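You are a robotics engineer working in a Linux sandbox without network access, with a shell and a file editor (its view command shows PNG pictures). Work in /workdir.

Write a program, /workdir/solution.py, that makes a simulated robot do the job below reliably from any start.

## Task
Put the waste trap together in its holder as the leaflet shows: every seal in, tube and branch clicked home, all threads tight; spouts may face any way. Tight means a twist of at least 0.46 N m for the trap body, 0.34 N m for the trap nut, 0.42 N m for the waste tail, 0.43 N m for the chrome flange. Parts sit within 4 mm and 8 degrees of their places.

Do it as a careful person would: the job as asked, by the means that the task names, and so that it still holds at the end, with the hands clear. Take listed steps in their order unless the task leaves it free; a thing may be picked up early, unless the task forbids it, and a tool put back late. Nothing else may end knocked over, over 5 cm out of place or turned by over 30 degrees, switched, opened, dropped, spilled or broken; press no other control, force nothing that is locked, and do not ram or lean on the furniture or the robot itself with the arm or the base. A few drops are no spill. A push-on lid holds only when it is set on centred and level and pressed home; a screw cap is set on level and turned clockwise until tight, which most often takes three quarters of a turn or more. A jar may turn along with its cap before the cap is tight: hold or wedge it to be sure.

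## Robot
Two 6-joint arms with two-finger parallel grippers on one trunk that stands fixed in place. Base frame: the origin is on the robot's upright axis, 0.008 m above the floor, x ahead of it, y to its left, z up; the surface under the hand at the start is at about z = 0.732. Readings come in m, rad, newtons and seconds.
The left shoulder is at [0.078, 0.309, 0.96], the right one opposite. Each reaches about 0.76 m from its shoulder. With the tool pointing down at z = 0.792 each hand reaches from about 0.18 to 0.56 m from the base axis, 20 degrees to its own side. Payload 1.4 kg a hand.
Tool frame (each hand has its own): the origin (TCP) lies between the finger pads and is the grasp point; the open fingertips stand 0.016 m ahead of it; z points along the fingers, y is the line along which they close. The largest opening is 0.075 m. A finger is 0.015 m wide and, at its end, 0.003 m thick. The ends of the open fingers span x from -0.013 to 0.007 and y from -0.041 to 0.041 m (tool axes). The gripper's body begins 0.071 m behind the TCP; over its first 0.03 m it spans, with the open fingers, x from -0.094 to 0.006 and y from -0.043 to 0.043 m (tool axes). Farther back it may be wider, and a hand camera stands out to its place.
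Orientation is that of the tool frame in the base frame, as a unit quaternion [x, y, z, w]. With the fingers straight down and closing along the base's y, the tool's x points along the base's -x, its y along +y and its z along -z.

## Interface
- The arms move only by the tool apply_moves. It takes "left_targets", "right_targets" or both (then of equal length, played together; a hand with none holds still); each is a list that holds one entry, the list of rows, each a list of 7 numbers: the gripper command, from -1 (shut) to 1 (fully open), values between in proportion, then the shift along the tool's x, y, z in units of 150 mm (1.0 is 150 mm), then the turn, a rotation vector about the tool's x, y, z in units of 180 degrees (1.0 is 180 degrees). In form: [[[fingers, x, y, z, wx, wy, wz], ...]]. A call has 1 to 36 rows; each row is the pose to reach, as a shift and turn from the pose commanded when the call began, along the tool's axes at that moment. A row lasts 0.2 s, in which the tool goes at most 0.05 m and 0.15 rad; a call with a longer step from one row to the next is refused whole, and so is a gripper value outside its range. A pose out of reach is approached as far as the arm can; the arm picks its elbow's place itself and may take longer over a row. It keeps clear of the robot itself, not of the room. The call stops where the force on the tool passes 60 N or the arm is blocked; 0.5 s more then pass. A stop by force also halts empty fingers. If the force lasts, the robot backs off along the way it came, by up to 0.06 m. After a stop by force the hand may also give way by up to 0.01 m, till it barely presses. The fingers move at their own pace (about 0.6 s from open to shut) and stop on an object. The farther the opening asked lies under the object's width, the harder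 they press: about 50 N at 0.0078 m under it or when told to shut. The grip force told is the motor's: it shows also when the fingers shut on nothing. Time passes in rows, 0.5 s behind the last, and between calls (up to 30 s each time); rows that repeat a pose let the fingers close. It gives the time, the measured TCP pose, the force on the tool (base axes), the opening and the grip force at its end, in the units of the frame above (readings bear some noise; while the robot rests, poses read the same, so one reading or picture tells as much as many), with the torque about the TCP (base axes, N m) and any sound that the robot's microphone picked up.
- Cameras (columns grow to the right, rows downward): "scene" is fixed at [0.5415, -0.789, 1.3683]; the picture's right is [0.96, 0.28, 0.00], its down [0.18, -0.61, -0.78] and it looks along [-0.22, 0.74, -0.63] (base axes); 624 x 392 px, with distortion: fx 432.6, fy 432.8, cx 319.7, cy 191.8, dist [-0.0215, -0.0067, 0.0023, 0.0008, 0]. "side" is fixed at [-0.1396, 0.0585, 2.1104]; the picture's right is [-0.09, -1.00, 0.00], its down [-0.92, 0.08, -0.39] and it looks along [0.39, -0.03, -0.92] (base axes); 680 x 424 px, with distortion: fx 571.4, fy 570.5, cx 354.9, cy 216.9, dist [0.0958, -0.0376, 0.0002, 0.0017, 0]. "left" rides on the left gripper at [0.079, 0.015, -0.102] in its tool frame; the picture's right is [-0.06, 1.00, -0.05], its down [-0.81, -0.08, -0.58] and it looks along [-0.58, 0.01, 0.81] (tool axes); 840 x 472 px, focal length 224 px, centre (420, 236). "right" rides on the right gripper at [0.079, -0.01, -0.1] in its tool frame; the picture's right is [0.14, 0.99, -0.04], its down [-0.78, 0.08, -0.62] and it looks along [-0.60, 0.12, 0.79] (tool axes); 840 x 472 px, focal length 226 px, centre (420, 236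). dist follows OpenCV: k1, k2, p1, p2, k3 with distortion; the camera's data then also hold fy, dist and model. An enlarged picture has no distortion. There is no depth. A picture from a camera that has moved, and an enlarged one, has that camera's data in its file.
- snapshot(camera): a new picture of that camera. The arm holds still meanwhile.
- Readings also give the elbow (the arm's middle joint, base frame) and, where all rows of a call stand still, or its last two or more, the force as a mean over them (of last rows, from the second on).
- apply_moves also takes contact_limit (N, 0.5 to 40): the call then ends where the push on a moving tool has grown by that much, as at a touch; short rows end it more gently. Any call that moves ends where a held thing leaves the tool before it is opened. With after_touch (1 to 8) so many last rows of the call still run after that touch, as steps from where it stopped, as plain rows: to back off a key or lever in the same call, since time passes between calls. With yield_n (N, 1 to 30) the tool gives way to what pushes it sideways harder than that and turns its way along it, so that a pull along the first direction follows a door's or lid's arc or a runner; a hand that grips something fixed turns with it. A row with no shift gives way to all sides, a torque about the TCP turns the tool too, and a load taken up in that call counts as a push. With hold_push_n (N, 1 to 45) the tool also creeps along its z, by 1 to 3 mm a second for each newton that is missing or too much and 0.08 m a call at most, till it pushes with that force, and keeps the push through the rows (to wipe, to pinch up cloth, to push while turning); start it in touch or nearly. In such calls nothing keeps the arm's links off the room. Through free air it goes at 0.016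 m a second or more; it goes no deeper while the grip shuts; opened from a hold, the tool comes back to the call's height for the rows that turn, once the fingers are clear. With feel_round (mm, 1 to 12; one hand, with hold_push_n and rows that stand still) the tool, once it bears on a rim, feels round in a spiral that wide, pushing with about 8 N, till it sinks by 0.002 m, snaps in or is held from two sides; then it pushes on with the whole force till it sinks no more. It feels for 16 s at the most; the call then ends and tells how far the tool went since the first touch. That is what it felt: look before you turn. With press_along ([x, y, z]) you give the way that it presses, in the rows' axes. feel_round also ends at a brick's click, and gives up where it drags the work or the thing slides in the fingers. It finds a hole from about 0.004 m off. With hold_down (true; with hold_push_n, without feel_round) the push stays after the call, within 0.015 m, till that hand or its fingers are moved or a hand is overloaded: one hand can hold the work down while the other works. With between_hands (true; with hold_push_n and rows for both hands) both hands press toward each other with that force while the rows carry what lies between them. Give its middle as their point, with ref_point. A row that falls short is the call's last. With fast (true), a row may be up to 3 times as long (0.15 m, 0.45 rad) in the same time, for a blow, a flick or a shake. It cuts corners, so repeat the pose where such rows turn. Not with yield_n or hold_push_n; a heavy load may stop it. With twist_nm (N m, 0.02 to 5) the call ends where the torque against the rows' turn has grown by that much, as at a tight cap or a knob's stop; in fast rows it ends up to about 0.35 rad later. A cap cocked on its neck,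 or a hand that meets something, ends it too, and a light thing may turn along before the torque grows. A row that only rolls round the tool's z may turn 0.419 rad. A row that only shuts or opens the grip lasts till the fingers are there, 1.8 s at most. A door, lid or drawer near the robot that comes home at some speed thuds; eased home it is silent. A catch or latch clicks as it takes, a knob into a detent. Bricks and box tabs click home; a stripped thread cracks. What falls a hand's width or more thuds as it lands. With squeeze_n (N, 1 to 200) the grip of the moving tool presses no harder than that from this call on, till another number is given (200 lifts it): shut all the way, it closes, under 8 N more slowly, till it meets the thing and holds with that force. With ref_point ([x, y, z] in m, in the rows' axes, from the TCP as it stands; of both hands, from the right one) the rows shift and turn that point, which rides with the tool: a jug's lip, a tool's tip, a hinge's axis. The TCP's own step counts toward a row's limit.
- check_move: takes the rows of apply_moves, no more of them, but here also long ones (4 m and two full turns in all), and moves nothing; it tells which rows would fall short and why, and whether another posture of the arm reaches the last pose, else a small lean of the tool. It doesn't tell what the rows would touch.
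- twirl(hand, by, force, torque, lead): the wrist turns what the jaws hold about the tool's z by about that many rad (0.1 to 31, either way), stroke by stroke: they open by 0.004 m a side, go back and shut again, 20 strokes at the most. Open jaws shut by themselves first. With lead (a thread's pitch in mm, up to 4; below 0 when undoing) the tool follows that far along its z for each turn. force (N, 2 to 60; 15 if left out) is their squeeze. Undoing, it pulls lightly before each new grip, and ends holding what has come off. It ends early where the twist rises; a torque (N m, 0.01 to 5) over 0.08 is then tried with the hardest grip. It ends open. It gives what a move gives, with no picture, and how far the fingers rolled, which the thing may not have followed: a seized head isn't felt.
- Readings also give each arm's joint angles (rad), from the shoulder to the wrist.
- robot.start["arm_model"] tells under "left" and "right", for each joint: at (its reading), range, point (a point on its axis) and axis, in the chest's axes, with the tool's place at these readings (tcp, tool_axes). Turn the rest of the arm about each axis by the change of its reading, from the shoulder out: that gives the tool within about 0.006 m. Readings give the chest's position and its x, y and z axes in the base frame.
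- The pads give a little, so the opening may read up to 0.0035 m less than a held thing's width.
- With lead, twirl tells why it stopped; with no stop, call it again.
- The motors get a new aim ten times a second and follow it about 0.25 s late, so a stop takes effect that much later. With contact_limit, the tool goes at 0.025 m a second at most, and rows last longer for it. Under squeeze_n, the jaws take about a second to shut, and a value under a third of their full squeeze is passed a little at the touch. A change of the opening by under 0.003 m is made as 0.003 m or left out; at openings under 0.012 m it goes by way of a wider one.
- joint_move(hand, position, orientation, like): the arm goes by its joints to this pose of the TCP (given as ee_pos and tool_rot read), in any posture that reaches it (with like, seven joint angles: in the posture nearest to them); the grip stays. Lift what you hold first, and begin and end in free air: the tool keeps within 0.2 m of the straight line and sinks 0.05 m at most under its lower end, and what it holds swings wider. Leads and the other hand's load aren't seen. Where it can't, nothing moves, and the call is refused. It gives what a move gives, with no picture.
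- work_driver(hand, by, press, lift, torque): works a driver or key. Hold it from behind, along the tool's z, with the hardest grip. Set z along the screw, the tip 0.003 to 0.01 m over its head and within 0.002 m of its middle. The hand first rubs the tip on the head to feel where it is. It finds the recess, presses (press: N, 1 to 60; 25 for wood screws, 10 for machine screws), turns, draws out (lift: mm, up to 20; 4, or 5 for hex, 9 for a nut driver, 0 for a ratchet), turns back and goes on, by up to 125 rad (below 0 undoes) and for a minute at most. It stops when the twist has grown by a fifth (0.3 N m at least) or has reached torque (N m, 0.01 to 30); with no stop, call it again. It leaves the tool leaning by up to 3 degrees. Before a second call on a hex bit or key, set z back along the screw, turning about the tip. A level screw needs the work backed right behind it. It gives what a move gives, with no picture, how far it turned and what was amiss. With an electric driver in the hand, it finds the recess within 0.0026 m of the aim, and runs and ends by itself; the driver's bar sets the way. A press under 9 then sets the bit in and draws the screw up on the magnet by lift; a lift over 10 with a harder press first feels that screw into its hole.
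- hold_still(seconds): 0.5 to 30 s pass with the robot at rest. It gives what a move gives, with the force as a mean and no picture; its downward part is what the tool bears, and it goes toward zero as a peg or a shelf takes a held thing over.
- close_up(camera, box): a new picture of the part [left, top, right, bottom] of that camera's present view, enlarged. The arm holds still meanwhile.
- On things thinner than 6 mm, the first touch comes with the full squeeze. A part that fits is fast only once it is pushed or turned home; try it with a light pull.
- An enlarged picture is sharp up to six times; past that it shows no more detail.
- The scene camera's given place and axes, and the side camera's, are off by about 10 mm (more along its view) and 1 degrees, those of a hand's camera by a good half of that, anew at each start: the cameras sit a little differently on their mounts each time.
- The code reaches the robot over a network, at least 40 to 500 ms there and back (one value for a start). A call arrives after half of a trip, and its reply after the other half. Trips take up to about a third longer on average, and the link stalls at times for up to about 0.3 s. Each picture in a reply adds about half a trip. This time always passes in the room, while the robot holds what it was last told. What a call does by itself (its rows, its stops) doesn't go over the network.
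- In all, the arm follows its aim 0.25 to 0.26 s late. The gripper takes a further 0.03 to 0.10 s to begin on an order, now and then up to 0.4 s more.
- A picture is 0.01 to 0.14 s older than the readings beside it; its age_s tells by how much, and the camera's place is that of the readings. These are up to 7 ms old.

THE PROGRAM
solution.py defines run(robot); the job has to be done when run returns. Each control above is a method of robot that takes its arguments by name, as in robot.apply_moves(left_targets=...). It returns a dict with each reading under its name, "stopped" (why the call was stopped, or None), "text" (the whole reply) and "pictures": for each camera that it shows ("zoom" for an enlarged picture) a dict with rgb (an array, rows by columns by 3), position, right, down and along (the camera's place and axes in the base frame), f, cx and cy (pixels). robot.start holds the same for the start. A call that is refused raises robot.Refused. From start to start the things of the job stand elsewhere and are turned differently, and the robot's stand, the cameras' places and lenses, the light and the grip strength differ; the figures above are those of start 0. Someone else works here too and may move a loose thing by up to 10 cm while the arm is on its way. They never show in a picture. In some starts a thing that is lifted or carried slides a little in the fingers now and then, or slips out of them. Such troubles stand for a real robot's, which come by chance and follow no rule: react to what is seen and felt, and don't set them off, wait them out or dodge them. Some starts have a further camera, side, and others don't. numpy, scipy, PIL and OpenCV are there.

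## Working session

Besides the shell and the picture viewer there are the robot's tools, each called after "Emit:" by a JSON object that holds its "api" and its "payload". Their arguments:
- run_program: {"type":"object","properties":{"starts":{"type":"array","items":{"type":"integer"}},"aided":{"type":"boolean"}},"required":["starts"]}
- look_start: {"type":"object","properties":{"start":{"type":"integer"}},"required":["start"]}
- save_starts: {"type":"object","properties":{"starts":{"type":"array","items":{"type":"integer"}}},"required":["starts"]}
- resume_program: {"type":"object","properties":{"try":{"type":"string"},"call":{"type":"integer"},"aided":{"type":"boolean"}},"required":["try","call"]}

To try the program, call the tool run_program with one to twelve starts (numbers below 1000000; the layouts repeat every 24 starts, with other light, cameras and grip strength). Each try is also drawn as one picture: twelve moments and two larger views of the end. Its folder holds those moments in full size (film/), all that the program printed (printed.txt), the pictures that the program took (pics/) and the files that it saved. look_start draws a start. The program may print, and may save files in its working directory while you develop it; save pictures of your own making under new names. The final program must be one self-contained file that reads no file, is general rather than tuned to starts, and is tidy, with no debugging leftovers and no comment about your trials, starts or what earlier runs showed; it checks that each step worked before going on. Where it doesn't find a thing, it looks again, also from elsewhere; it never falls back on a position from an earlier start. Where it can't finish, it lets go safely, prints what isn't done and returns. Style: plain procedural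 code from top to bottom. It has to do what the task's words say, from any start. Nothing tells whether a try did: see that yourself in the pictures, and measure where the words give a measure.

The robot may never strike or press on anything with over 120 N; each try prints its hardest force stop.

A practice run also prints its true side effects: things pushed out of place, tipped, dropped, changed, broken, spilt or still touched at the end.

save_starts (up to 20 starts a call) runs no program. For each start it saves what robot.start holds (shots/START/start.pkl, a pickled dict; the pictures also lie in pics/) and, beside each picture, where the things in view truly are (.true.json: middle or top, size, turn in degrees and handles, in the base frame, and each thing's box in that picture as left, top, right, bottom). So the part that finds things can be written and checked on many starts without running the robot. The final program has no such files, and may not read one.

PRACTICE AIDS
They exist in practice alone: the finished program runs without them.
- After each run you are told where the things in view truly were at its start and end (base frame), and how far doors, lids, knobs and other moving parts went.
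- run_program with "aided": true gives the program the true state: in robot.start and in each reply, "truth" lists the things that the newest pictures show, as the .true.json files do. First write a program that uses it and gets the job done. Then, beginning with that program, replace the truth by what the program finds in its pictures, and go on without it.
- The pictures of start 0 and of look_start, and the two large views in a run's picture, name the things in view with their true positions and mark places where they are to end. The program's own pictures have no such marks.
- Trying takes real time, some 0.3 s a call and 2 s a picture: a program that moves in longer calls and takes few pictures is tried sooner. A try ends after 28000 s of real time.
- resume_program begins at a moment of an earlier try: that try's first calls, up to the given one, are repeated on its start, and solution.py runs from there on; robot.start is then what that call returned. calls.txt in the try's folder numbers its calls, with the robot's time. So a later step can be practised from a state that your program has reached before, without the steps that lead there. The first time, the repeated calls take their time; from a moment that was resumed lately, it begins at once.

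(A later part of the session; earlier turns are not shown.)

```bash
cd /workdir && cat src/k_fit*
```

```text
# ---------------------------------------------------------------- the growing trap

def stack():
    return [world["parts"][name] for name in world["fitted"] if name in world["parts"]]


def stack_axis():
    return world["parts"]["trap cup"]["axis"]


def rim_for(name):
    """The middle of the rim over or into which a part goes."""
    return top_of(world["parts"][SEATS[name][0]])


def seated(name, short=0.0):
    """A part as it stands when it is home, or short of that."""
    part = solid(name, rim_for(name) + (short - SEATS[name][1] * MM) * stack_axis(), stack_axis())
    return dict(part, spout=world["spouts"].get(name, part["spout"]))


def upper_stack():
    top = max(extent(part)[1] for part in stack() if part["name"] not in RINGS)
    return [part for part in stack() if middle_of(part)[2] > top - 0.085]


def firm_stack():
    """The trap's upper parts, without the rings that still lie loose on them."""
    parts = upper_stack()
    while parts[-1]["name"] in RINGS:
        parts.pop()
    return parts


def move_stack(seen):
    """Take the whole trap to stand as one of its parts is seen to."""
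    known = world["parts"][seen["name"]]
    shift, rotation = middle_of(seen) - middle_of(known), np.cross(known["axis"], seen["axis"])
    world["parts"].update({part["name"]: moved(part, shift, rotation, middle_of(known)) for part in stack()})


def see_stack(view, others=()):
    """Measure where the trap stands for the hand that looks, and how it leans in its holder. Loose rings count only if they fit."""
    righted = [moved(part, 0, 0.5 * np.cross(stack_axis(), UP), middle_of(upper_stack()[-1])) for part in upper_stack()]
    found, share = max((measure(righted[:count], view, [*others, *righted[count:]], 12 * MM, 10 * MM, 1 * DEG)
                        for count in {len(firm_stack()), len(righted)}), key=lambda result: result[1])
    shift = middle_of(found[-1]) - middle_of(righted[len(found) - 1])
    world["tipped"] = share < (0.18 if np.linalg.norm(shift) < 5 * MM else 0.27)
    if world["tipped"]:
        raise RuntimeError("the trap does not stand as it did")
    move_stack(found[-1])


def right_trap(name):
    """Find the trap again and, if it has tipped in its holder, take it by its top and stand it upright."""
    upper, foot = firm_stack(), world["parts"]["trap cup"]["foot"]
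    tilts = [0 * UP] + [angle * DEG * way for angle in (7, 10, 13) for way in heading(np.arange(16) * np.pi / 8)]
    for hand in sorted(HANDS, key=lambda hand: hand != nearest_hand(foot)) * 2:
        if not hover_over_trap(hand, name, 0.035):
            continue
        view = look(hand, np.concatenate([box_around(part, 0.035) for part in upper]))
        guesses = [measure([moved(part, 0, np.cross(stack_axis(), UP) + tilt, foot) for part in upper], view, (), 0.025, 0.02, 4 * DEG)[0]
                   for tilt in tilts]
        found, share = max((refine(guess, [view], tilt_spread=4 * DEG) for guess in guesses), key=lambda result: result[1])
        top = max(found, key=lambda part: top_of(part)[2])
        if share < 0.3:
            continue
        if top["axis"][2] > np.cos(4 * DEG):
            move_stack(top)
            world["tipped"] = False
            return
        axes = true_pose(hand)[1]
        grasp = top_of(top) - 8 * MM * top["axis"] - axes @ PINCH
        go(hand, [joints_for(hand, grasp + height * MM * UP, axes) for height in (45, 10, 3, 0)], speed=0.4)
        turns = turn(np.outer([0.2, 0.5, 0.8, 1, 1], np.cross(top["axis"], UP)))
        go(hand, joints_for(hand, foot + turns @ (grasp - foot), turns @ axes), [0, 0, 0, 1, 2], grip=0)
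        rise(hand, 0.045, grip=FULL_GAP)
    raise RuntimeError("the trap is not upright in its holder")


def look_at_joint(hand, part):
    return look(hand, np.r_[box_around(part, 0.01), box_around(solid("trap cup", rim_for(part["name"]) - 0.055 * UP), 0.01)])


def off_rim(part):
    """How many millimetres a part's mouth is beside the trap's axis, and how many over its rim."""
    offset = (part["foot"] + MOUTHS.get(part["name"], 0) * part["axis"] - rim_for(part["name"])) / MM
    return np.linalg.norm(np.cross(offset, stack_axis())), offset @ stack_axis()


def askew(part):
    return np.arccos(np.clip(part["axis"] @ stack_axis(), -1, 1))


def is_started(part):
    """Whether a rigid part is past its rim."""
    aside, height = off_rim(part)
    return not is_soft(part["name"]) and aside < 8 and height < -3.5 and askew(part) < 10 * DEG


def see_joint(hand):
    """Measure the held part and the trap in one picture."""
    view = look_at_joint(hand, held_part(hand))
    see_load(hand, view, upper_stack())
    see_stack(view, [held_part(hand)])


def facing_spin(hand):
    """The spin at which the tool points at the trap the way the arm does."""
    return azimuth_of(world["parts"]["trap cup"]["foot"] - shoulder(hand))


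def spin_of(hand):
    closing = true_pose(hand)[1][:, 1]
    return facing_spin(hand) + (np.arctan2(-closing[0], closing[1]) - facing_spin(hand) + np.pi) % (2 * np.pi) - np.pi


def spin_range(hand, load):
    """The spins between which a hand can turn a part on its seat."""
    spins = facing_spin(hand) + np.arange(-90, 91, 5) * DEG
    q = joints_holding(hand, load, seated(load["name"], 3 * MM)["foot"], spins)
    free = (joint_room(q) > 0.16) & (q[:, 2] > 0.75) & (clearance(hand, q, FULL_GAP, None, [load["name"], *world["fitted"]]) > 6 * MM)
    runs, count = ndimage.label(free)
    spins = spins[runs == 1 + np.bincount(runs)[1:].argmax()] if count else spins[18:19]
    return spins[0], spins[-1]


def fitting_spin(hand, load, spare=0.0):
    """Cost and spin of the best way to hold a part from over the trap down to its seat, with some reach to spare."""
    name, turns = load["name"], np.arange(-60, 61, 6) * DEG
    feet = np.linspace(seated(name)["foot"], rim_for(name) + 0.04 * UP, 3)[:, None]
    q = joints_holding(hand, load, feet, facing_spin(hand) + turns)
    stretched = joints_holding(hand, load, feet + spare * heading(facing_spin(hand)), facing_spin(hand) + turns)
    cost = np.where(joint_room(stretched) > 0, strain(hand, q, opening_for(load), None, (name, *world["fitted"])), np.inf).max(0)
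    best = (np.minimum(cost, 1000) + 4 * turns ** 2).argmin()
    return cost[best] + 4 * turns[best] ** 2, facing_spin(hand) + turns[best]


def plan_fitting(part):
    """The best way to carry a part from where it stands onto the trap: cost beyond that of the best hold, hand and hold."""
    name, options, least = part["name"], [(np.inf, None, None)], 100.0
    for hand in HANDS:
        for load in ways_to_hold(name, LEANS[(LEANS >= 0) & (LEANS <= 60)]) if part["axis"][2] > 0.7 else []:
            cost = fitting_spin(hand, load, 8 * MM)[0] + (load["lean"] / (30 * DEG) - 0.5) ** 2
            if name in (*CLICKS, "basin stopper"):
                cost += max(load["lean"] / DEG - 30, 0) / 4
            if name in TIGHT and cost < np.inf:
                cost += (50 * DEG / (np.ptp(spin_range(hand, load)) + 0.01)) ** 2
            least = min(least, cost)
            options.append((cost + best_grasp(hand, load, part)[0] if cost < np.inf else cost, hand, load))
    cost, hand, load = min(options, key=lambda option: option[0])
    return cost - least, hand, load


def over_rim(hand, spin, low, offset, height, tilt=0.0):
    """Joint angles that hold the load's mouth over the rim, tilted down to the side low and shifted that way, in mm."""
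    load = world[hand]["load"]
    axis = unit(stack_axis() + np.tan(tilt) * low)
    mouth = rim_for(load["name"]) + MM * (offset * low + height * stack_axis())
    return joints_holding(hand, load, mouth - MOUTHS.get(load["name"], 0) * axis, spin, axis)


def line_up(hand, goal, sideways=1.5, upward=3.0):
    """Bring the load to a goal over the trap, looking until the picture agrees. False if it stays far off."""
    for _ in range(3):
        settle(hand, goal(), 0.8 * sideways, 0.8 * upward)
        see_joint(hand)
        if is_at(hand, goal(), sideways, upward):
            break
    return is_at(hand, goal(), 6, 9)


# ---------------------------------------------------------------- setting a part on

def press_down(hand, depth, hardest):
    """Lower the load to a depth (mm) under the rim, twisting a little and pressing harder while it sticks.

    As long as it rides on the rim, it is also steered back toward the axis.
    """
    spin, height, push, steer = spin_of(hand), off_rim(held_part(hand))[1], 0.0, np.zeros(3)
    for step in range(20):
        if height < 1.5 - depth or push > hardest or clicked():
            break
        aim = max(height - 7, -depth - 1)
        go(hand, [over_rim(hand, spin + 3 * DEG * (-1) ** step, steer, 1, (height + aim) / 2), over_rim(hand, spin, steer, 1, aim)], push)
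        height = off_rim(held_part(hand))[1]
        log('    press aim %.1f at %.1f aside %.1f push %.1f' % (aim, height, off_rim(held_part(hand))[0], push), r1(reading(hand, 'ft_force')), rel(world[hand]['load']['name']), r1(steer[:2]))
        push = max(0.0, push + 0.27 * (height - aim))
        steer = np.clip(steer + miss(hand, over_rim(hand, spin, UP, 0, height)) / MM, -7, 7) * (-2 < height < 1.5)
    if push > 2:
        go(hand, [over_rim(hand, spin, UP, 0, height)] * 2, [push / 2, 0])


def set_on(hand):
    """Start the held part on its rim: tilted, with one edge first, then drawn home and righted.

    A seal that still hangs on the rim is first pressed over it with the level part.
    """
    name = world[hand]["load"]["name"]
    spin = fitting_spin(hand, world[hand]["load"])[1]
    side, skirt = -1 if name in GOES_INSIDE else 1, MOUTHS.get(name, 0) / MM
    on_seal = is_soft(world["fitted"][-1]) and name not in GOES_INSIDE

    def at(offset, height, tilt=1.0):
        return over_rim(hand, spin, -heading(spin), side * offset, height, tilt * min(3.7 / BORES[name], 13 * DEG))

    travel(hand, at(0, 30, 0) if on_seal else at(3.5, 28 + skirt), rest=1)
    see_joint(hand)
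    if skirt:
        go(hand, [at(3.5, height + skirt) for height in (18, 13, 11, 10)], speed=0.5)
        line_up(hand, lambda: at(3.5, 10 + skirt), 2.5, 5)
    for attempt in range(4 if on_seal else 6):
        if on_seal and attempt < (3 if name in RINGS else 1):
            go(hand, [at(0, height, 0) for height in (18, 13, 11, 10)], speed=0.5)
            if not line_up(hand, lambda: at(0, 10, 0), 1.2):
                continue
            settle(hand, at(0, 4 - min(attempt, 1), 0), 1.0, 2.5, 3)
        else:
            go(hand, [at(3.5, height) for height in (16, 11, 9, 8)], speed=0.5)
            if not line_up(hand, lambda: at(3.5, 8)):
                continue
            settle(hand, at(3.5, -0.5), 1.5, 1.3)
            pull = 3 + attempt / 2
            go(hand, [at(1.5, -1.5), at(-1, -2), at(-pull, -2.5), at(-pull, -2.5)])
            go(hand, [at(-pull, -4 - step / 2, 1 - step / 7) for step in range(8)] + [at(-1, -8, 0), at(0, -9, 0)])
        press_down(hand, 6, 8 if on_seal else 3)
        see_load(hand, look_at_joint(hand, held_part(hand)), upper_stack())
        log('#%d started?' % DBG['n'], attempt, r1(off_rim(held_part(hand))), 'askew %.0f' % (askew(held_part(hand)) / DEG), rel(name), rel(world['fitted'][-1]))
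        if is_started(held_part(hand)):
            return
        go(hand, [at(0, 4, 0), at(0, 16, 0)], speed=0.5)
    if on_seal:
        world["missing"].add(world["fitted"][-1])
    rise(hand, 0.02 + skirt * MM)
    raise RuntimeError(f"the {name} would not start on the {SEATS[name][0]}")


def hook_seal(hand):
    """Hook a seal that is held by its wall over the far side of the rim, and draw it against the neck.

    The fingers stay above the rim; when they open, the seal drops round the neck.
    """
    load = world[hand]["load"]
    name, spin = load["name"], fitting_spin(hand, load)[1]
    low = load["side"] * heading(spin + np.pi / 2)
    near, far = max(tips_under(load) / MM, 1) + 2.5, -min(4, SEATS[name][1] - 0.5)

    def at(offset, height):
        return over_rim(hand, spin, low, offset, height + (near + far) / 2, (near - far) / (2 * BORES[name]))

    travel(hand, at(2.5, 26), rest=1)
    see_joint(hand)
    for _ in range(4):
        go(hand, [at(2.5, height) for height in (15, 11, 9, 8)], speed=0.5)
        line_up(hand, lambda: at(2.5, 7), 1.3, 2.5)
        line_up(hand, lambda: at(2.5, 0), 1.5, 1.3)
        go(hand, [at(offset, 0) for offset in (1, -0.5, -2, -2)])
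        see_joint(hand)
        if is_at(hand, at(-0.5, -0.5), 1.9, 2.7):
            break
        go(hand, [at(1, 0), at(1, 4)])


def overhang(seal):
    """How far a seal's inner edge is in from its place where it is still over the rim, and in which direction from the axis."""
    name, (first, second), angles = seal["name"], across_axes(seal["axis"]), np.arange(36)[:, None] * 10 * DEG
    edge = seal["foot"] - rim_for(name) + BORES[name] * MM * (np.cos(angles) * first + np.sin(angles) * second)
    inward = np.where(edge[:, 2] > -1 * MM, BORES[name] * MM - np.hypot(edge[:, 0], edge[:, 1]), -1)
    return inward.max(), unit(edge[inward.argmax()] * [1, 1, 0])


def nudge_seal(hand, seal):
    """Free a seal that hangs on the rim by spreading the tilted fingers: one braces in the bore, the other pushes the seal off."""
    name, (inward, way) = seal["name"], overhang(seal)
    radii, heights = np.transpose(SECTIONS[SEATS[name][0]])
    span = BORES[name] + radii[heights > heights.max() - 2].min()
    offset = min(BORES[name] - span / 2, BORES[name] - 8 - inward / MM) * MM * way
    spins, lean, options = spin_of(hand) + np.arange(-90, 91, 10) * DEG, np.arcsin(-true_pose(hand)[1][2, 0]), []

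    def joints(hold, spin, height):
        return joints_holding(hand, hold, rim_for(name) + offset + (tips_under(hold) + height * MM) * UP, spin, unit(UP - 6 / span * way))

    for hold in (as_held(name, angle * DEG) for angle in range(0, 61, 4)):
        cost = strain(hand, np.array([joints(hold, spins, height) for height in (0, 30)]), span * MM, None, (name, *world["fitted"]))
        cost = cost.max(0) + (spins - spin_of(hand)) ** 2 + 8 * (heading(spins) @ way) ** 2 + 8 * (hold["lean"] - lean) ** 2
        options.append((cost.min(), hold, spins[cost.argmin()]))
    cost, *stance = min(options, key=lambda option: option[0])
    log('  nudge', round(cost, 1), 'lean', round(lean / DEG), round(stance[0]['lean'] / DEG), 'mis %.2f' % (heading(stance[1]) @ way))
    if cost == np.inf:
        raise RuntimeError(f"the {name} hangs on the rim, out of the fingers' reach")

    def at(height):
        return joints(*stance, height)

    travel(hand, at(30))
    go(hand, [at(height) for height in (20, 14, 11, 10)], grip=0, speed=0.5)
    see_stack(look_at_joint(hand, seal), [seal])
    go(hand, [at(height) for height in (6, 4, 3)], speed=0.5)
    for height in (0.3, -0.9):
        settle(hand, at(height), 1.2, 0.7, 6)
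        if is_at(hand, at(height), 2.5, 2):
            command(hand, [], grip=(span - 6) * MM)
            log('#%d spread' % DBG['n'], height, r1(miss(hand, at(height)), -1e3), r1([span - 6, reading(hand, 'finger_gap') / MM]), DBG.get('peek', lambda *a: '')(hand, 'spread'))
            command(hand, [], grip=0)
    rise(hand, 0.035)
    command(hand, [], grip=FULL_GAP)


def locate_on_trap(name, view):
    """The likeliest pose of a part between its rim and its seat, and a score for it."""
    guesses = [seated(name, short) for short in np.arange(0, SEATS[name][1] + 4, 6) * MM]
    if name in RINGS:
        for tilt, aside, depth in ((15 * DEG, 0.1, 5), (35 * DEG, 0.3, 7), (83 * DEG, 0.85, 17)):
            hanging = seated(name, (SEATS[name][1] - depth) * MM)
            guesses += [moved(hanging, aside * radius_of(name) * low, tilt * np.cross(UP, low))
                        for low in heading(np.arange(12) * 30 * DEG)]
        return locate_ring(guesses, view, upper_stack())
    found = [measure([guess], view, upper_stack(), 5 * MM, 3 * MM, 3 * DEG) for guess in guesses]
    return max(((part, share * colour_share(part, view, upper_stack())) for (part,), share in found), key=lambda result: result[1])


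def see_on_trap(hand, name):
    """Look for a part on the trap; false if it is not there."""
    view = look_at_joint(hand, seated(name, SEATS[name][1] * MM))
    world["missing"].add(name)
    world["parts"][name] = seated(name)
    see_stack(view, [] if name in RINGS else [seated(name)])
    part, score = locate_on_trap(name, view)
    log('#%d on trap' % DBG['n'], name, r1(off_rim(part)), round(askew(part) / DEG), round(float(score), 2), 'oh %.1f' % (overhang(part)[0] / MM), rel(name))
    if score > 0.25:
        world["missing"].discard(name)
        world["parts"][name] = part
    return score > 0.25


def sits_well(part):
    """Whether a part is in its place; a ring or the collar need only be on its neck, for the next part takes it along."""
    name, (aside, height) = part["name"], off_rim(part)
    if is_soft(name):
        allowed = (0.075 * BORES[name] + 0.25 * part.get("nudges", 0)) * MM
        return aside < 5 and height < 3 and askew(part) < 25 * DEG and overhang(part)[0] < allowed
    if name in (*RINGS, "overflow collar"):
        return aside < 5 and height < -5
    if name == "basin stopper" and world["popped"]:
        return False
    return aside < 4 and abs((part["foot"] - seated(name)["foot"]) @ stack_axis()) < 2 * MM and askew(part) < 7 * DEG


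def is_on_trap(hand, name):
    """Look for a part on the trap, and centre it there if it is a seal."""
    for nudges in range(5):
        if not see_on_trap(hand, name):
            return False
        part = world["parts"][name] = dict(world["parts"][name], nudges=nudges)
        if not is_soft(name) or sits_well(part) or askew(part) > 55 * DEG or nudges == 4:
            return True
        nudge_seal(hand, part)


# ---------------------------------------------------------------- clicks and threads

def press_home(hand, push):
    """Press once on the held part, with a push that rises and falls without a pause."""
    q = over_rim(hand, spin_of(hand), UP, 0, off_rim(held_part(hand))[1])
    pushes = np.r_[np.linspace(0, push - 3, int(push / 5))[1:], push - 1.5, push, push * np.array([0.75, 0.5, 0.3, 0.12, 0])]
    stopped = go(hand, [q] * len(pushes), pushes)
    log('#%d pressed' % DBG['n'], push, r1(off_rim(held_part(hand))), r1(reading(hand, 'ft_force')), rel(world[hand]['load']['name']))
    if stopped:
        renew_command(hand)


def press_to_click(hand):
    """Press on the held part, harder each time, until there is a click; false if none comes."""
    world["heard"] = ""
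    for push in (20, 34, 46, 54, 60):
        press_home(hand, push)
        if clicked():
            break
    return clicked()


def mend_click(hand):
    """If a click joint was heard to come apart, press it home again by way of the held part, provided that this bears on it."""
    if world["popped"] and world[hand]["load"]["name"] in ("hose branch", "waste tail", "chrome flange", "basin stopper"):
        world["popped"] = False
        press_to_click(hand)


def click_home(hand):
    """Click the held part home. A dip tube that does not click is upside down, and is taken out again."""
    name, spin, height = world[hand]["load"]["name"], spin_of(hand), off_rim(held_part(hand))[1]
    if press_to_click(hand):
        return
    if name == "dip tube":
        go(hand, [over_rim(hand, spin, UP, 0, out) for out in np.linspace(height, 25, 12)])
        put_down(hand)
        world["parts"][name] = turned_over(world["parts"][name])
    raise RuntimeError(f"the {name} did not click")


def twist_on(hand, centre):
    """The torque with which the hand twists something clockwise about an upright axis."""
    return float((reading(hand, "ft_torque") + np.cross(true_pose(hand)[0] - centre, reading(hand, "ft_force")))[2])


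def screw_home(hand):
    """Turn the held part clockwise, stroke by stroke, until it is tight. Returns how far it was turned."""
    name = world[hand]["load"]["name"]
    hold = as_held(name, world[hand]["load"]["lean"])
    first, last = spin_range(hand, hold)
    wanted, turned = TIGHT[name] + 0.35, 0.0

    def arc(end, step):
        spins = np.linspace(spin_of(hand), end, 2 + int(abs(end - spin_of(hand)) / (step * DEG)))[1:]
        return joints_holding(hand, world[hand]["load"], seated(name, THREAD_LENGTH * max(1 - turned / THREAD_TURN, 0))["foot"], spins)

    def regrip(end):
        spout, world[hand]["load"] = held_part(hand)["spout"], hold
        path = arc(end, 7)
        go(hand, path, grip=opening_for(hold))
        settle(hand, path[-1], 2.5, 2.5, 6)
        world[hand]["load"] = dict(hold, spout=spout @ true_pose(hand)[1])

    while turned < 2.5 * THREAD_TURN:
        start, path = spin_of(hand), arc(first, 7 if turned + spin_of(hand) - first < 0.75 * THREAD_TURN else 4.5)
        push = 4 if turned < 1.2 * THREAD_TURN else 9
        stopped = go(hand, [*path, path[-1]], [push] * len(path) + [0], grip=0, twist_nm=0.3)
        turned += max(start - spin_of(hand), 20 * DEG)
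        log('  stroke %d..%d turned %d twist %.2f' % (start / DEG, spin_of(hand) / DEG, turned / DEG, twist_on(hand, rim_for(name))), r1(reading(hand, 'ft_force')), r1(reading(hand, 'finger_gap'), 1e3), 'STOP' if stopped else '', rel(name), yaws())
        stiff = stopped or twist_on(hand, rim_for(name)) > 0.4
        mend_click(hand)
        if stiff:
            regrip(min(last, (first + last) / 2 + 20 * DEG))
            command(hand, [], grip=0)
            start, twist = spin_of(hand), 0.0
            for _ in range(12):
                go(hand, arc(spin_of(hand) - 3.5 * DEG, 2), 4, twist)
                twist = max(twist_on(hand, rim_for(name)), 0)
                log('    proof %.1f %.2f' % (spin_of(hand) / DEG, twist), r1(reading(hand, 'ft_force')), rel(name), yaws())
                if twist > wanted or spin_of(hand) < first:
                    break
            go(hand, [*arc(spin_of(hand), 2)] * 2, [2, 0], [twist / 2, 0])
            turned += max(start - spin_of(hand), 0)
            if twist > wanted:
                return turned
        regrip(last)
    command(hand, [], grip=0)
    world["popped"] |= "hose branch" in world["fitted"]  # a branch that is not clicked home turns along
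    raise RuntimeError(f"the {name} does not get tight")


# ---------------------------------------------------------------- the job

def attach(hand, attempt):
    """Fit the held part to the trap, let go of it and check that it sits in its place."""
    name, world["heard"] = world[hand]["load"]["name"], ""
    if is_soft(name):
        hook_seal(hand)
    else:
        if not is_started(held_part(hand)):
            set_on(hand)
        short = THREAD_LENGTH if name in TIGHT else max(tips_under(world[hand]["load"]) + 1.5 * MM, 0)
        press_down(hand, SEATS[name][1] - (MOUTHS.get(name, 0) + short) / MM, 10)
        world["parts"].update({below: seated(below) for below in world["fitted"][1:]})
    if name in CLICKS and not clicked():
        click_home(hand)
    if name == "basin stopper":
        press_home(hand, min(44 + 8 * attempt, 60))
    if name not in TIGHT:
        mend_click(hand)
    felt_home = name in CLICKS or (name in TIGHT and screw_home(hand) > 0.8 * THREAD_TURN)
    world["spouts"][name] = held_part(hand)["spout"]
    let_go(hand, seated(name))
    if not felt_home and not (is_on_trap(hand, name) and sits_well(world["parts"][name])):
        raise RuntimeError(f"the {name} does not sit in its place")


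def free_hands():
    """Let go safely of whatever is held."""
    for hand in (hand for hand in HANDS if world[hand]["load"]):
        if is_started(held_part(hand)):
            let_go(hand, held_part(hand))
        else:
            put_down(hand)


def fit(name):
    """Find, fetch and attach a part, trying again after a mishap."""
    patience = world["reply"]["time_s"] + 600
    world.update(missed=[], refuted=[])
    for attempt in range(8):
        if world["fitted"][-1] in world["missing"]:
            fit(world["fitted"].pop())
        try:
            free_hands()
            if world["tipped"]:
                right_trap(name)
            lost = name in world["missing"] or name not in world["parts"]
            if lost:
                search(name)
            if name == "dip tube" and (lost or attempt == 0):
                orient_tube()
            if name in (*TIGHT, *CLICKS) or not sits_well(world["parts"][name]):
                attach(fetch(name), attempt)
            if not is_soft(name):
                world["parts"][name] = seated(name)
            world["fitted"].append(name)
            return
        except (RuntimeError, world["robot"].Refused) as trouble:
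            print(f"Mishap: {trouble}.")
        if world["reply"]["time_s"] > patience:
            break
    raise RuntimeError(f"the {name} could not be fitted")
```

```bash
cd /workdir && cat src/j_work.py src/z_main.py
```

```text
# ---------------------------------------------------------------- picking up and putting down

def nearby(part):
    return [other for name, other in world["parts"].items()
            if name != part["name"] and np.linalg.norm(other["foot"] - part["foot"]) < 0.13]


def held_part(hand):
    position, axes = true_pose(hand)
    return moved(world[hand]["load"], position, turn_vector(axes), np.zeros(3))


def as_load(hand, part):
    position, axes = true_pose(hand)
    return moved(part, -position, turn_vector(axes.T), position)


def grips(hand, load):
    """Whether the fingers stand as far apart as the part is wide."""
    return max(load["width"] - 5 * MM, 1 * MM) < reading(hand, "finger_gap") < load["width"] + 2.5 * MM


def check_hold(hand):
    load = world[hand]["load"]
    if load and world[hand]["gap"] == 0 and not grips(hand, load):
        if world["reply"]["stopped"] or reading(hand, "finger_gap") < 1.2 * MM:
            world["missing"].add(load["name"])
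            let_go(hand, held_part(hand))
            raise RuntimeError(f"the {load['name']} slipped out of the fingers")


def shown_in(view, points, others):
    """Which points are in the picture and hidden neither by the hand nor by the other parts."""
    sight = points + np.arange(1, 90, 1.5)[:, None, None] * MM * unit(view["place"] - points)
    shown = in_picture(view, points) & ~behind_hand(view, points)
    for other in others:
        shown &= ~inside_part(other, sight).any(0)
    return shown


def colour_share(part, view, others=()):
    """The share of a part, as far as it is not hidden, that shows its colour in a view."""
    points = points_within(part)
    points = points[shown_in(view, points, others)]
    return float(np.mean(colour_match(part["name"], [view], points) > 0.03)) if len(points) > 8 else 0.0


def ring_outline(part, view, others):
    """Points on a ring's outline in a view, and their directions; the edges' normals point away from the ring."""
    corners, (first, second) = section(part["name"]), across_axes(part["axis"])
    angles = np.arange(60)[:, None] * np.pi / 30
    out = np.cos(angles) * first + np.sin(angles) * second
    points, directions = part["foot"] + corners[:, :1, None] * out + corners[:, 1:, None] * part["axis"], np.cross(part["axis"], out)
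    across = (project(view, points) * edge_normals(view, points.mean(0), directions)).sum(-1)
    points = np.r_[points[across.argmax(0), range(60)], points[across.argmin(0), range(60)]]
    shown = shown_in(view, points, [part, *others])
    return points[shown], np.r_[directions, -directions][shown]


def colour_steps(view, pixels, normals, reach):
    """For each point, how many pixels along its normal the ring's colour ends, and how clearly."""
    width = 8
    steps = np.arange(-np.ceil(2 * reach) - width, np.ceil(2 * reach) + width) / 2 + 0.25
    match = cv2.remap(view["match"], np.float32(pixels[:, None] + steps[:, None] * normals[:, None]), None, cv2.INTER_LINEAR)
    means = np.lib.stride_tricks.sliding_window_view(match, width, axis=1).mean(-1)
    clear, places = np.maximum(means[:, :-width] - means[:, width:], 0), steps[width - 1:-width] + 0.25
    best = (clear * np.exp(-0.4 * (places / reach) ** 2)).argmax(1)
    return places[best], clear[range(len(best)), best] ** 2


def locate_ring(guesses, view, others):
    """Fit a ring to the outline of its colour, starting from each guess. Returns the best fit and the share of its outline found."""
    colours, found = cv2.GaussianBlur(view["rgb"], (0, 0), 0.8), []
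    own, paper, board = (likeness(name, view, colours) for name in (guesses[0]["name"], "paper", "board"))
    odds = (own / (paper + board + 0.11)) ** 2
    view["match"] = odds / (odds + 1)
    for part in guesses:
        for reaches in ((4, 2.5), (2.5, 1.5), (1, 0.6)):
            outline = ring_outline(part, view, others)
            part = moved(part, *fit_edges([(view, *outline)], middle_of(part), 4 * MM, 10 * DEG, reaches, colour_steps)[:2])
        (part,), edges = refine([part], [view], others, 1 * MM, 2 * DEG, reaches=(0.7, 0.5, 0.4))
        share = fit_edges([(view, *ring_outline(part, view, others))], middle_of(part), 1e-6, 1e-6, [0.7], colour_steps)[2]
        share *= len(outline[0]) / (len(outline[0]) + 15)
        found.append((share * (edges + 0.2), part, share))
    return max(found, key=lambda result: result[0])[1:]


def scattered(part, shift=3 * MM):
    """A part as it is, and a little shifted and tilted in many ways."""
    return [part] + [moved(part, shift * way, 8 * DEG * tilt) for way, tilt in np.random.default_rng(0).normal(size=(15, 2, 3))]


def locate_part(part, view, others, reach):
    """Fit a part's edges near where it is expected, tilted if need be. Returns the best fit and the share of its edges found."""
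    needed = 0.0
    for tilt in [0 * UP] + [angle * DEG * way for angle in (8, 16) for way in heading(np.arange(angle) * 2 * np.pi / angle)]:
        rough = measure([moved(part, 0, tilt)], view, others, reach, reach, 4 * DEG)[0]
        (seen,), edges = refine(rough, [view], others, tilt_spread=4 * DEG)
        if edges >= needed:
            best, share, needed = seen, edges, edges * (1.15 if tilt.any() else 1.3)
        if share > 0.55:
            break
    return best, share


def see_part(hand, name):
    """Measure a loose part from near by."""
    part, others = world["parts"][name], nearby(world["parts"][name])
    view, share = look(hand, box_around(part, 0.016)), 0.0
    if not (name in RINGS and over_trap(part)):
        part, share = locate_part(part, view, others, 14 * MM)
    if name in RINGS and share < 0.55:
        part, share = max((part, share), locate_ring(scattered(part), view, others), key=lambda result: result[1])
    if share < 0.3 or (share < 0.65 and colour_share(part, view, others) < 0.5):
        doubt(name)
        raise RuntimeError(f"the {name} is not where it was")
    if name in RINGS and on_bar(part) and part["axis"][2] > np.cos(5 * DEG):
        world["bars"] = [part if bar["name"] == name and np.linalg.norm(bar["foot"] - part["foot"]) < 0.04 else bar
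                         for bar in world["bars"]]
    world["parts"][name] = part
    return part


def step_at_top(tube, view):
    """From 0 to 1, how dark a line runs between the tube's end face and its flank, as at a step but not at a chamfer."""
    top, axis = top_of(tube), tube["axis"]
    sideways = unit(np.cross(axis, view["place"] - top))
    angles = np.arange(-66, 66, 1)[:, None, None] * DEG
    radii, depths = (np.interp(np.arange(33), [0, 8, 24, 32], knots)[:, None] * MM for knots in ([14.2, 15.1, 16, 16], [0, 0, 1.2, 3]))
    points = top + radii * (np.cos(angles) * np.cross(sideways, axis) + np.sin(angles) * sideways) - depths * axis
    shades = cv2.remap(np.float32(view["rgb"]).mean(-1), np.float32(project(view, points)), None, cv2.INTER_LINEAR)
    shades = shades.reshape(11, 12, 33).mean(1)
    brim = np.minimum(np.maximum.accumulate(shades, 1), np.maximum.accumulate(shades[:, ::-1], 1)[:, ::-1])
    return (brim - shades).max(1).mean() / (np.ptp(shades, axis=1).mean() + 10)


def orient_tube():
    """Look at the dip tube's ends from near by; the end with the step is its foot."""
    tube, steps = world["parts"]["dip tube"], [0.25, 0.25]
    for end in range(2):
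        options = [(3.5, None, None)]
        for hand in HANDS:
            q, sight = viewpoints(hand, top_of(tube), 0.03, len(world["refuted"]))
            slant = np.arccos(-unit(sight) @ tube["axis"]) / DEG
            lines = np.linspace([[top_of(tube)], [middle_of(tube)]] + 0.012 * UP, top_of(tube) - sight, 16)
            hidden = np.maximum(1 - room_distance(lines, ["dip tube"]).min((0, 1)) / 0.012, 0)
            cost = ((slant - 53) / 10) ** 2 + 200 * (np.linalg.norm(sight, axis=1) - 0.14) ** 2 + 3 * unit(sight)[:, 2] + 5 * hidden
            options += zip(cost, [hand] * len(q), q)
        _, hand, q = min(options, key=lambda option: option[0])
        if hand:
            take_turn(hand)
            travel(hand, q, rest=2)
            tube = see_part(hand, "dip tube")
            view = look(hand, box_around(tube, 6 * MM)[8:])
            seen = measure([tube], view, nearby(tube), 3 * MM, 3 * MM, 4 * DEG)[0]
            steps[end] = step_at_top(refine(seen, [view], nearby(tube), tilt_spread=4 * DEG)[0][0], view)
        tube = world["parts"]["dip tube"] = turned_over(tube)
    log('#%d ENDS' % DBG['n'], r1(steps, 1, 2))
    if steps[0] > steps[1]:
        world["parts"]["dip tube"] = turned_over(tube)


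def see_load(hand, view, others=()):
    """Measure where the held part sits in the fingers."""
    held = held_part(hand)
    if held["name"] in RINGS:
        held, share = locate_ring(scattered(held), view, others)
    else:
        slid, slid_share = locate_part(held, view, others, 8 * MM)
        (held,), share = refine([held], [view], others, tilt_spread=4 * DEG)
        held, share = (slid, slid_share) if slid_share > share + 0.05 else (held, share)
    if held["name"] in ("chrome flange", "basin stopper"):  # one mirrors, the other squashes: their size does not tell their distance
        anchor, sight = top_of if held["name"] == "chrome flange" else middle_of, unit(middle_of(held) - view["place"])
        held = moved(held, ((anchor(held_part(hand)) - anchor(held)) @ sight) * sight)
    if share > 0.25:
        world[hand]["load"] = as_load(hand, held)


def shun(hand, load):
    """Remember a hold that failed and, for a seal, the side from which it was taken."""
    world["missed"].append((hand, load["side"], load["lean"], load["side"] * true_pose(hand)[1][:, 1]))


def note_miss(hand, load):
    """After a few holds have failed, the part is looked for anew."""
    shun(hand, load)
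    if len(world["missed"]) % 3 == 0:
        doubt(load["name"])


def hover_over(hand, load):
    """Bring the open fingers over a loose part, as it is seen from there. Returns its pose, the spin and the joint angles."""
    for looked in range(5):
        cost, pose, spin = best_grasp(hand, load, world["parts"][load["name"]], staying=looked > 0)
        if cost == np.inf:
            break
        hover = joints_holding(hand, load, pose["foot"] + hover_height(pose) * UP, spin, pose["axis"])
        if looked and is_at(hand, hover, 16, 16) and np.abs(hover - true_joints(hand))[4:].max() < 18 * DEG:
            return pose, spin, hover
        travel(hand, hover, opening_for(load), rest=1)
        try:
            see_part(hand, load["name"])
        except RuntimeError:
            if len(world["refuted"]) > 1:  # the part may be hidden from here
                shun(hand, load)
            raise
    note_miss(hand, load)
    raise RuntimeError(f"the {load['name']} cannot be gripped as planned")


def lift_off(hand, grasp, clear, hover):
    """Lift what was gripped. A ring that jams on its bar comes free when it is pushed the way the fingers point."""
    load = world[hand]["load"]
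    for ahead in (3 * MM, 12 * MM):
        go(hand, [clear + fine_step(hand, clear, ahead * true_pose(hand)[1][:, 2] * [1, 1, 0]), hover], speed=0.5)
        if load["name"] not in RINGS or is_at(hand, hover, 25, 22):
            return
        go(hand, [clear, grasp], speed=0.5)
    let_go(hand, held_part(hand))
    note_miss(hand, load)
    raise RuntimeError(f"the {load['name']} sticks fast")


def pick(hand, load):
    """Take a loose part into the given hold, and lift it unless it is already started on the trap."""
    name = load["name"]
    take_turn(hand)
    pose, spin, hover = hover_over(hand, load)
    off_bar = name in RINGS and not on_bar(pose)
    lowest = 2.5 * MM * (name not in RINGS) if is_lying(pose) else max(tips_under(load) - 0.5 * MM, 0) * off_bar
    closing = arm_at(hand, hover)[1][:, 1]
    slant = -closing[2] * closing * [1, 1, 0]  # tilted fingers come in aslant, so that the lower one clears the part
    path = [joints_holding(hand, load, pose["foot"] + (lowest + height) * UP + min(height, 0.02) * slant, spin, pose["axis"])
            for height in (hover_height(pose) - 0.015, 0.008, 0.004, 0.002, 0)]
    go(hand, path[:-1], speed=0.4)
    settle(hand, path[-1], 1.8, 0.8 if is_soft(name) else 1.5, 6)
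    if is_at(hand, path[-1], 4, 2 if name in RINGS else 3.5):
        command(hand, [], grip=0)
    if world[hand]["gap"] or not grips(hand, load):
        note_miss(hand, load)
        rise(hand, 0.03, grip=opening_for(load))
        raise RuntimeError(f"the grasp missed the {name}")
    axes = true_pose(hand)[1]
    world[hand]["load"] = dict(load, spout=world["parts"].pop(name)["spout"] @ axes, weight=WEIGHTS.get(name, 0),
                               foot=load["foot"] + (miss(hand, path[-1]) - lowest * UP) @ axes * [1, 0, 1])
    if not is_started(pose):
        lift_off(hand, path[-1], path[1], hover)
        see_load(hand, look(hand, box_around(held_part(hand), 0.012)))


def let_go(hand, part):
    opening = opening_for(world[hand]["load"])
    world[hand]["load"], world["parts"][part["name"]] = None, part
    rise(hand, hover_height(part), grip=opening)


def free_spots(hand, name):
    """Places on the board with room for a part, the handiest first."""
    board = world["board"]
    spots = board["centre"] + np.reshape(np.mgrid[-0.13:0.11:0.02, -0.32:0.33:0.02, 0:1].T, (-1, 3)) @ board["axes"].T
    room = room_distance(spots + 0.01 * UP, [name]) - (SPOUTS[name][2] if name in SPOUTS else radius_of(name))
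    worth = np.minimum(room, 0.035) - 0.5 * np.maximum(beyond_board(spots) + 0.09, 0)
    for user in (hand, nearest_hand(world["parts"]["trap cup"]["foot"])):
        worth -= 0.8 * (np.linalg.norm((spots - shoulder(user))[:, :2], axis=1) - 0.45) ** 2
    chosen = []
    for index in np.argsort(-worth):
        if room[index] > 0.008 and all(np.linalg.norm(spots[index] - spot) > 0.035 for spot in chosen):
            chosen.append(spots[index])
    return chosen[:10]


def best_place(hand, load):
    """Cost, pose and spin of the best way to put a held part on the board: upright, else with its top toward the arm, else on its top."""
    name, options = load["name"], [(np.inf, None, 0.0)]
    spots, lying = free_spots(hand, name), max(TOPPLED.get(name, [90])[0], 80)
    ways = [(0, 0, 0)] + [(8 + abs(angle) / 15, lying, angle) for angle in (0, 40, -40, 80, -80, 130, -130, 180)] + [(30, 180, 0)]
    for extra, tilt, angle in ways:
        for rank, spot in enumerate(spots if min(option[0] for option in options) > extra else []):
            pose = toppled(name, spot, azimuth_of(shoulder(hand) - spot) + angle * DEG, tilt * DEG)
            cost, spin = best_spin(hand, load, pose, 0.03, carried=True)
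            options.append((cost + extra + 0.05 * rank, pose, spin))
    return min(options, key=lambda option: option[0])


def put_down(hand):
    """Stand the held part on a free spot of the board, or lay it there."""
    cost, pose, spin = best_place(hand, world[hand]["load"])
    if cost == np.inf:
        raise RuntimeError(f"there is no place to put the {world[hand]['load']['name']} down")

    def at(height):
        return joints_holding(hand, world[hand]["load"], pose["foot"] + height * MM * UP, spin, pose["axis"])

    travel(hand, at(30))
    see_load(hand, look(hand, box_around(held_part(hand), 0.012)))
    for height in range(8, -21, -4):
        go(hand, [at(height + 3), at(height + 1), at(height)], speed=0.3)
        if (held_part(hand)["foot"] - pose["foot"])[2] > (height + 4) * MM and reading(hand, "ft_force")[2] > 1:
            break
    go(hand, [true_joints(hand)])
    part = held_part(hand)
    let_go(hand, dict(pose, foot=part["foot"], spout=part["spout"]))


def plan_relay(part):
    """The cheapest way to bring a part to a handier place, standing if that can be: cost, hand and hold."""
    loads, best = ways_to_hold(part["name"], LEANS), (np.inf, None, None)
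    if part["name"] in FOOT_GRIPS:
        loads = ([load for load in loads if part["name"] == "dip tube" or -56 * DEG < load["lean"] < 101 * DEG]
                 + [by_foot(load) for load in loads if not -124 * DEG < load["lean"] < 79 * DEG])
    if part["spout"].any() and all(best_grasp(hand, load, part)[0] > 12 for hand in HANDS for load in loads):
        loads += [by_spout(load) for load in loads]
    if part["name"] == "dip tube" and all(best_grasp(hand, load, part)[0] == np.inf for hand in HANDS for load in loads):
        loads = [by_ends("dip tube")]
    grasps = [(*best_grasp(hand, load, part), hand, load) for hand in HANDS for load in loads]
    for cost, pose, spin, hand, load in sorted(grasps, key=lambda grasp: grasp[0] + abs(grasp[4]["lean"])):
        cost += 2 * max(abs(load["lean"]) / DEG - 45, 0) / 45
        if cost < best[0]:
            axes = arm_at(hand, joints_holding(hand, load, pose["foot"], spin, pose["axis"]))[1]
            cost += best_place(hand, dict(load, spout=part["spout"] @ axes))[0]
            best = min(best, (cost, hand, load), key=lambda option: option[0])
    return best


def fetch(name):
    """Take a part into a hold in which it can be fitted, if need be by way of a handier place. Returns the hand."""
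    for _ in range(5):
        if name == "blue washer" and (len(world["missed"]) > 1 or not on_bar(world["parts"][name])):
            world["washer on bar"] = False
        cost, hand, load = plan_fitting(world["parts"][name])
        direct = cost < 4.5 or is_started(world["parts"][name])
        if not direct:
            relay = plan_relay(world["parts"][name])
            direct = cost < relay[0] + 2
            cost, hand, load = (cost, hand, load) if direct else relay
        if cost > 100:
            doubt(name)
            raise RuntimeError(f"the {name} is out of reach")
        pick(hand, load)
        if direct and not (is_soft(name) and tips_under(world[hand]["load"]) > 5 * MM):
            return hand
        put_down(hand)
    raise RuntimeError(f"the {name} did not come into a useful hold")


def run(robot):
    wake(robot)
    try:
        survey()
        for name in SEATS:
            fit(name)
        print("The trap is put together.")
    except (RuntimeError, robot.Refused) as trouble:
        print(f"Stopped: {trouble}. Not done: {', '.join(name for name in SEATS if name not in world['fitted'])}.")
    if "parts" in world:
        try:
            free_hands()
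            for hand in HANDS:
                park(hand)
        except (RuntimeError, robot.Refused) as trouble:
            print(f"The hands are not clear: {trouble}.")
```

```bash
cd /workdir && ls runs/079_start245 runs/079_start245/film; cut -c1-170 runs/079_start245/calls.txt | sed -n '130,260p'; cat dev/pm.py
```

```text
runs/079_start245:
calls.txt
film
film.png
pics
printed.txt
solution.py

runs/079_start245/film:
00_0s.png
01_27s.png
02_57s.png
03_123s.png
04_197s.png
05_248s.png
06_309s.png
07_389s.png
08_483s.png
09_666s.png
10_840s.png
11_1047s.png
130 304.4 s apply_moves
131 309.4 s apply_moves
132 311.0 s apply_moves
133 316.9 s apply_moves
134 322.1 s apply_moves
135 323.3 s apply_moves
136 324.5 s apply_moves
137 330.0 s apply_moves
138 335.2 s apply_moves
139 336.4 s apply_moves
140 341.9 s apply_moves
141 347.0 s apply_moves
142 348.2 s apply_moves
143 349.5 s apply_moves
144 354.8 s apply_moves
145 359.9 s apply_moves
146 361.2 s apply_moves
147 368.5 s apply_moves
148 373.5 s apply_moves
149 374.8 s apply_moves
150 376.0 s apply_moves
151 383.9 s apply_moves
152 389.0 s apply_moves
153 390.3 s apply_moves
154 391.5 s apply_moves
155 396.3 s apply_moves
156 398.4 s apply_moves
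157 400.2 s apply_moves
158 401.4 s apply_moves
159 402.7 s apply_moves
160 403.9 s apply_moves
161 405.9 s apply_moves
162 407.0 s joint_move
163 411.6 s apply_moves
164 412.0 s close_up
165 412.6 s close_up
166 419.6 s apply_moves
167 419.9 s close_up
168 420.5 s close_up
169 428.5 s apply_moves
170 428.8 s close_up
171 431.1 s apply_moves
172 432.3 s apply_moves
173 433.6 s apply_moves
174 435.2 s apply_moves
175 435.5 s close_up
176 443.3 s apply_moves
177 443.6 s close_up
178 445.4 s apply_moves
179 446.9 s apply_moves
180 448.3 s apply_moves
181 449.8 s apply_moves
182 450.9 s apply_moves
183 452.9 s apply_moves
184 458.3 s apply_moves
185 458.6 s close_up
186 460.9 s apply_moves
187 462.1 s apply_moves
188 463.9 s apply_moves
189 465.7 s apply_moves
190 466.0 s close_up
191 468.8 s apply_moves
192 469.1 s close_up
193 473.0 s apply_moves
194 473.3 s close_up
195 475.0 s apply_moves
196 475.3 s close_up
197 476.9 s apply_moves
198 478.6 s apply_moves
199 481.4 s apply_moves
200 481.8 s close_up
201 483.3 s apply_moves
202 484.5 s apply_moves
203 485.8 s apply_moves
204 488.9 s apply_moves
205 492.5 s apply_moves
206 497.2 s apply_moves
207 499.3 s apply_moves
208 502.6 s apply_moves
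209 502.9 s close_up
210 504.8 s apply_moves
211 505.9 s apply_moves
212 507.2 s apply_moves
213 508.4 s apply_moves
214 510.1 s apply_moves
215 510.4 s close_up
216 513.9 s apply_moves
217 514.2 s close_up
218 516.4 s apply_moves
219 516.8 s close_up
220 518.5 s apply_moves
221 519.7 s apply_moves
222 520.0 s close_up
223 521.7 s apply_moves
224 522.1 s close_up
225 524.2 s apply_moves
226 524.5 s close_up
227 526.3 s apply_moves
228 528.0 s apply_moves
229 529.2 s apply_moves
230 530.5 s apply_moves
231 531.7 s apply_moves
232 532.9 s apply_moves
233 533.3 s close_up
234 535.0 s apply_moves
235 536.2 s apply_moves
236 537.6 s apply_moves
237 538.8 s apply_moves
238 539.1 s close_up
239 540.9 s apply_moves
240 542.1 s apply_moves
241 543.3 s apply_moves
242 544.6 s apply_moves
243 545.8 s apply_moves
244 546.1 s close_up
245 547.9 s apply_moves
246 548.2 s close_up
247 549.9 s apply_moves
248 551.2 s apply_moves
249 552.4 s apply_moves
250 552.7 s close_up
251 554.5 s apply_moves
252 555.7 s apply_moves
253 556.9 s apply_moves
254 558.2 s apply_moves
255 558.5 s close_up
256 560.6 s apply_moves
257 560.9 s close_up
258 563.5 s apply_moves
259 563.8 s close_up
260 565.8 s apply_moves
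# pm.py run cols scale call call ... (or a-b)
import sys,glob,cv2,numpy as np,os
run,cols,sc=sys.argv[1],int(sys.argv[2]),float(sys.argv[3]); ns=[]
for a in sys.argv[4:]:
    ns+=list(range(int(a.split('-')[0]),int(a.split('-')[-1])+1))
allf=sorted([f for f in glob.glob('/workdir/runs/%s/pics/*.png'%run) if not os.path.basename(f).startswith('000')],key=lambda f:int(os.path.basename(f).split('_')[0]))
calls=[int(l.split()[0]) for l in open('/workdir/runs/%s/calls.txt'%run) if l.split()[3] in('snapshot','close_up')]
print(len(allf),len(calls))
fs=[(c,f) for c,f in zip(calls,allf) if c in ns]
ims=[cv2.resize(cv2.imread(f),(int(840*sc),int(472*sc)),interpolation=cv2.INTER_AREA)[::-1,::-1] for _,f in fs]
H,W=ims[0].shape[:2]; g=np.zeros((-(-len(ims)//cols)*H,cols*W,3),np.uint8)
for k,i in enumerate(ims):
    y,x=k//cols*H,k%cols*W; g[y:y+H,x:x+W]=i; cv2.putText(g,'%d %s'%(fs[k][0],os.path.basename(fs[k][1])[:-4]),(x+3,y+14),0,.45,(255,0,255),1)
cv2.imwrite('/workdir/dev/a.png',g); print(len(fs))
```

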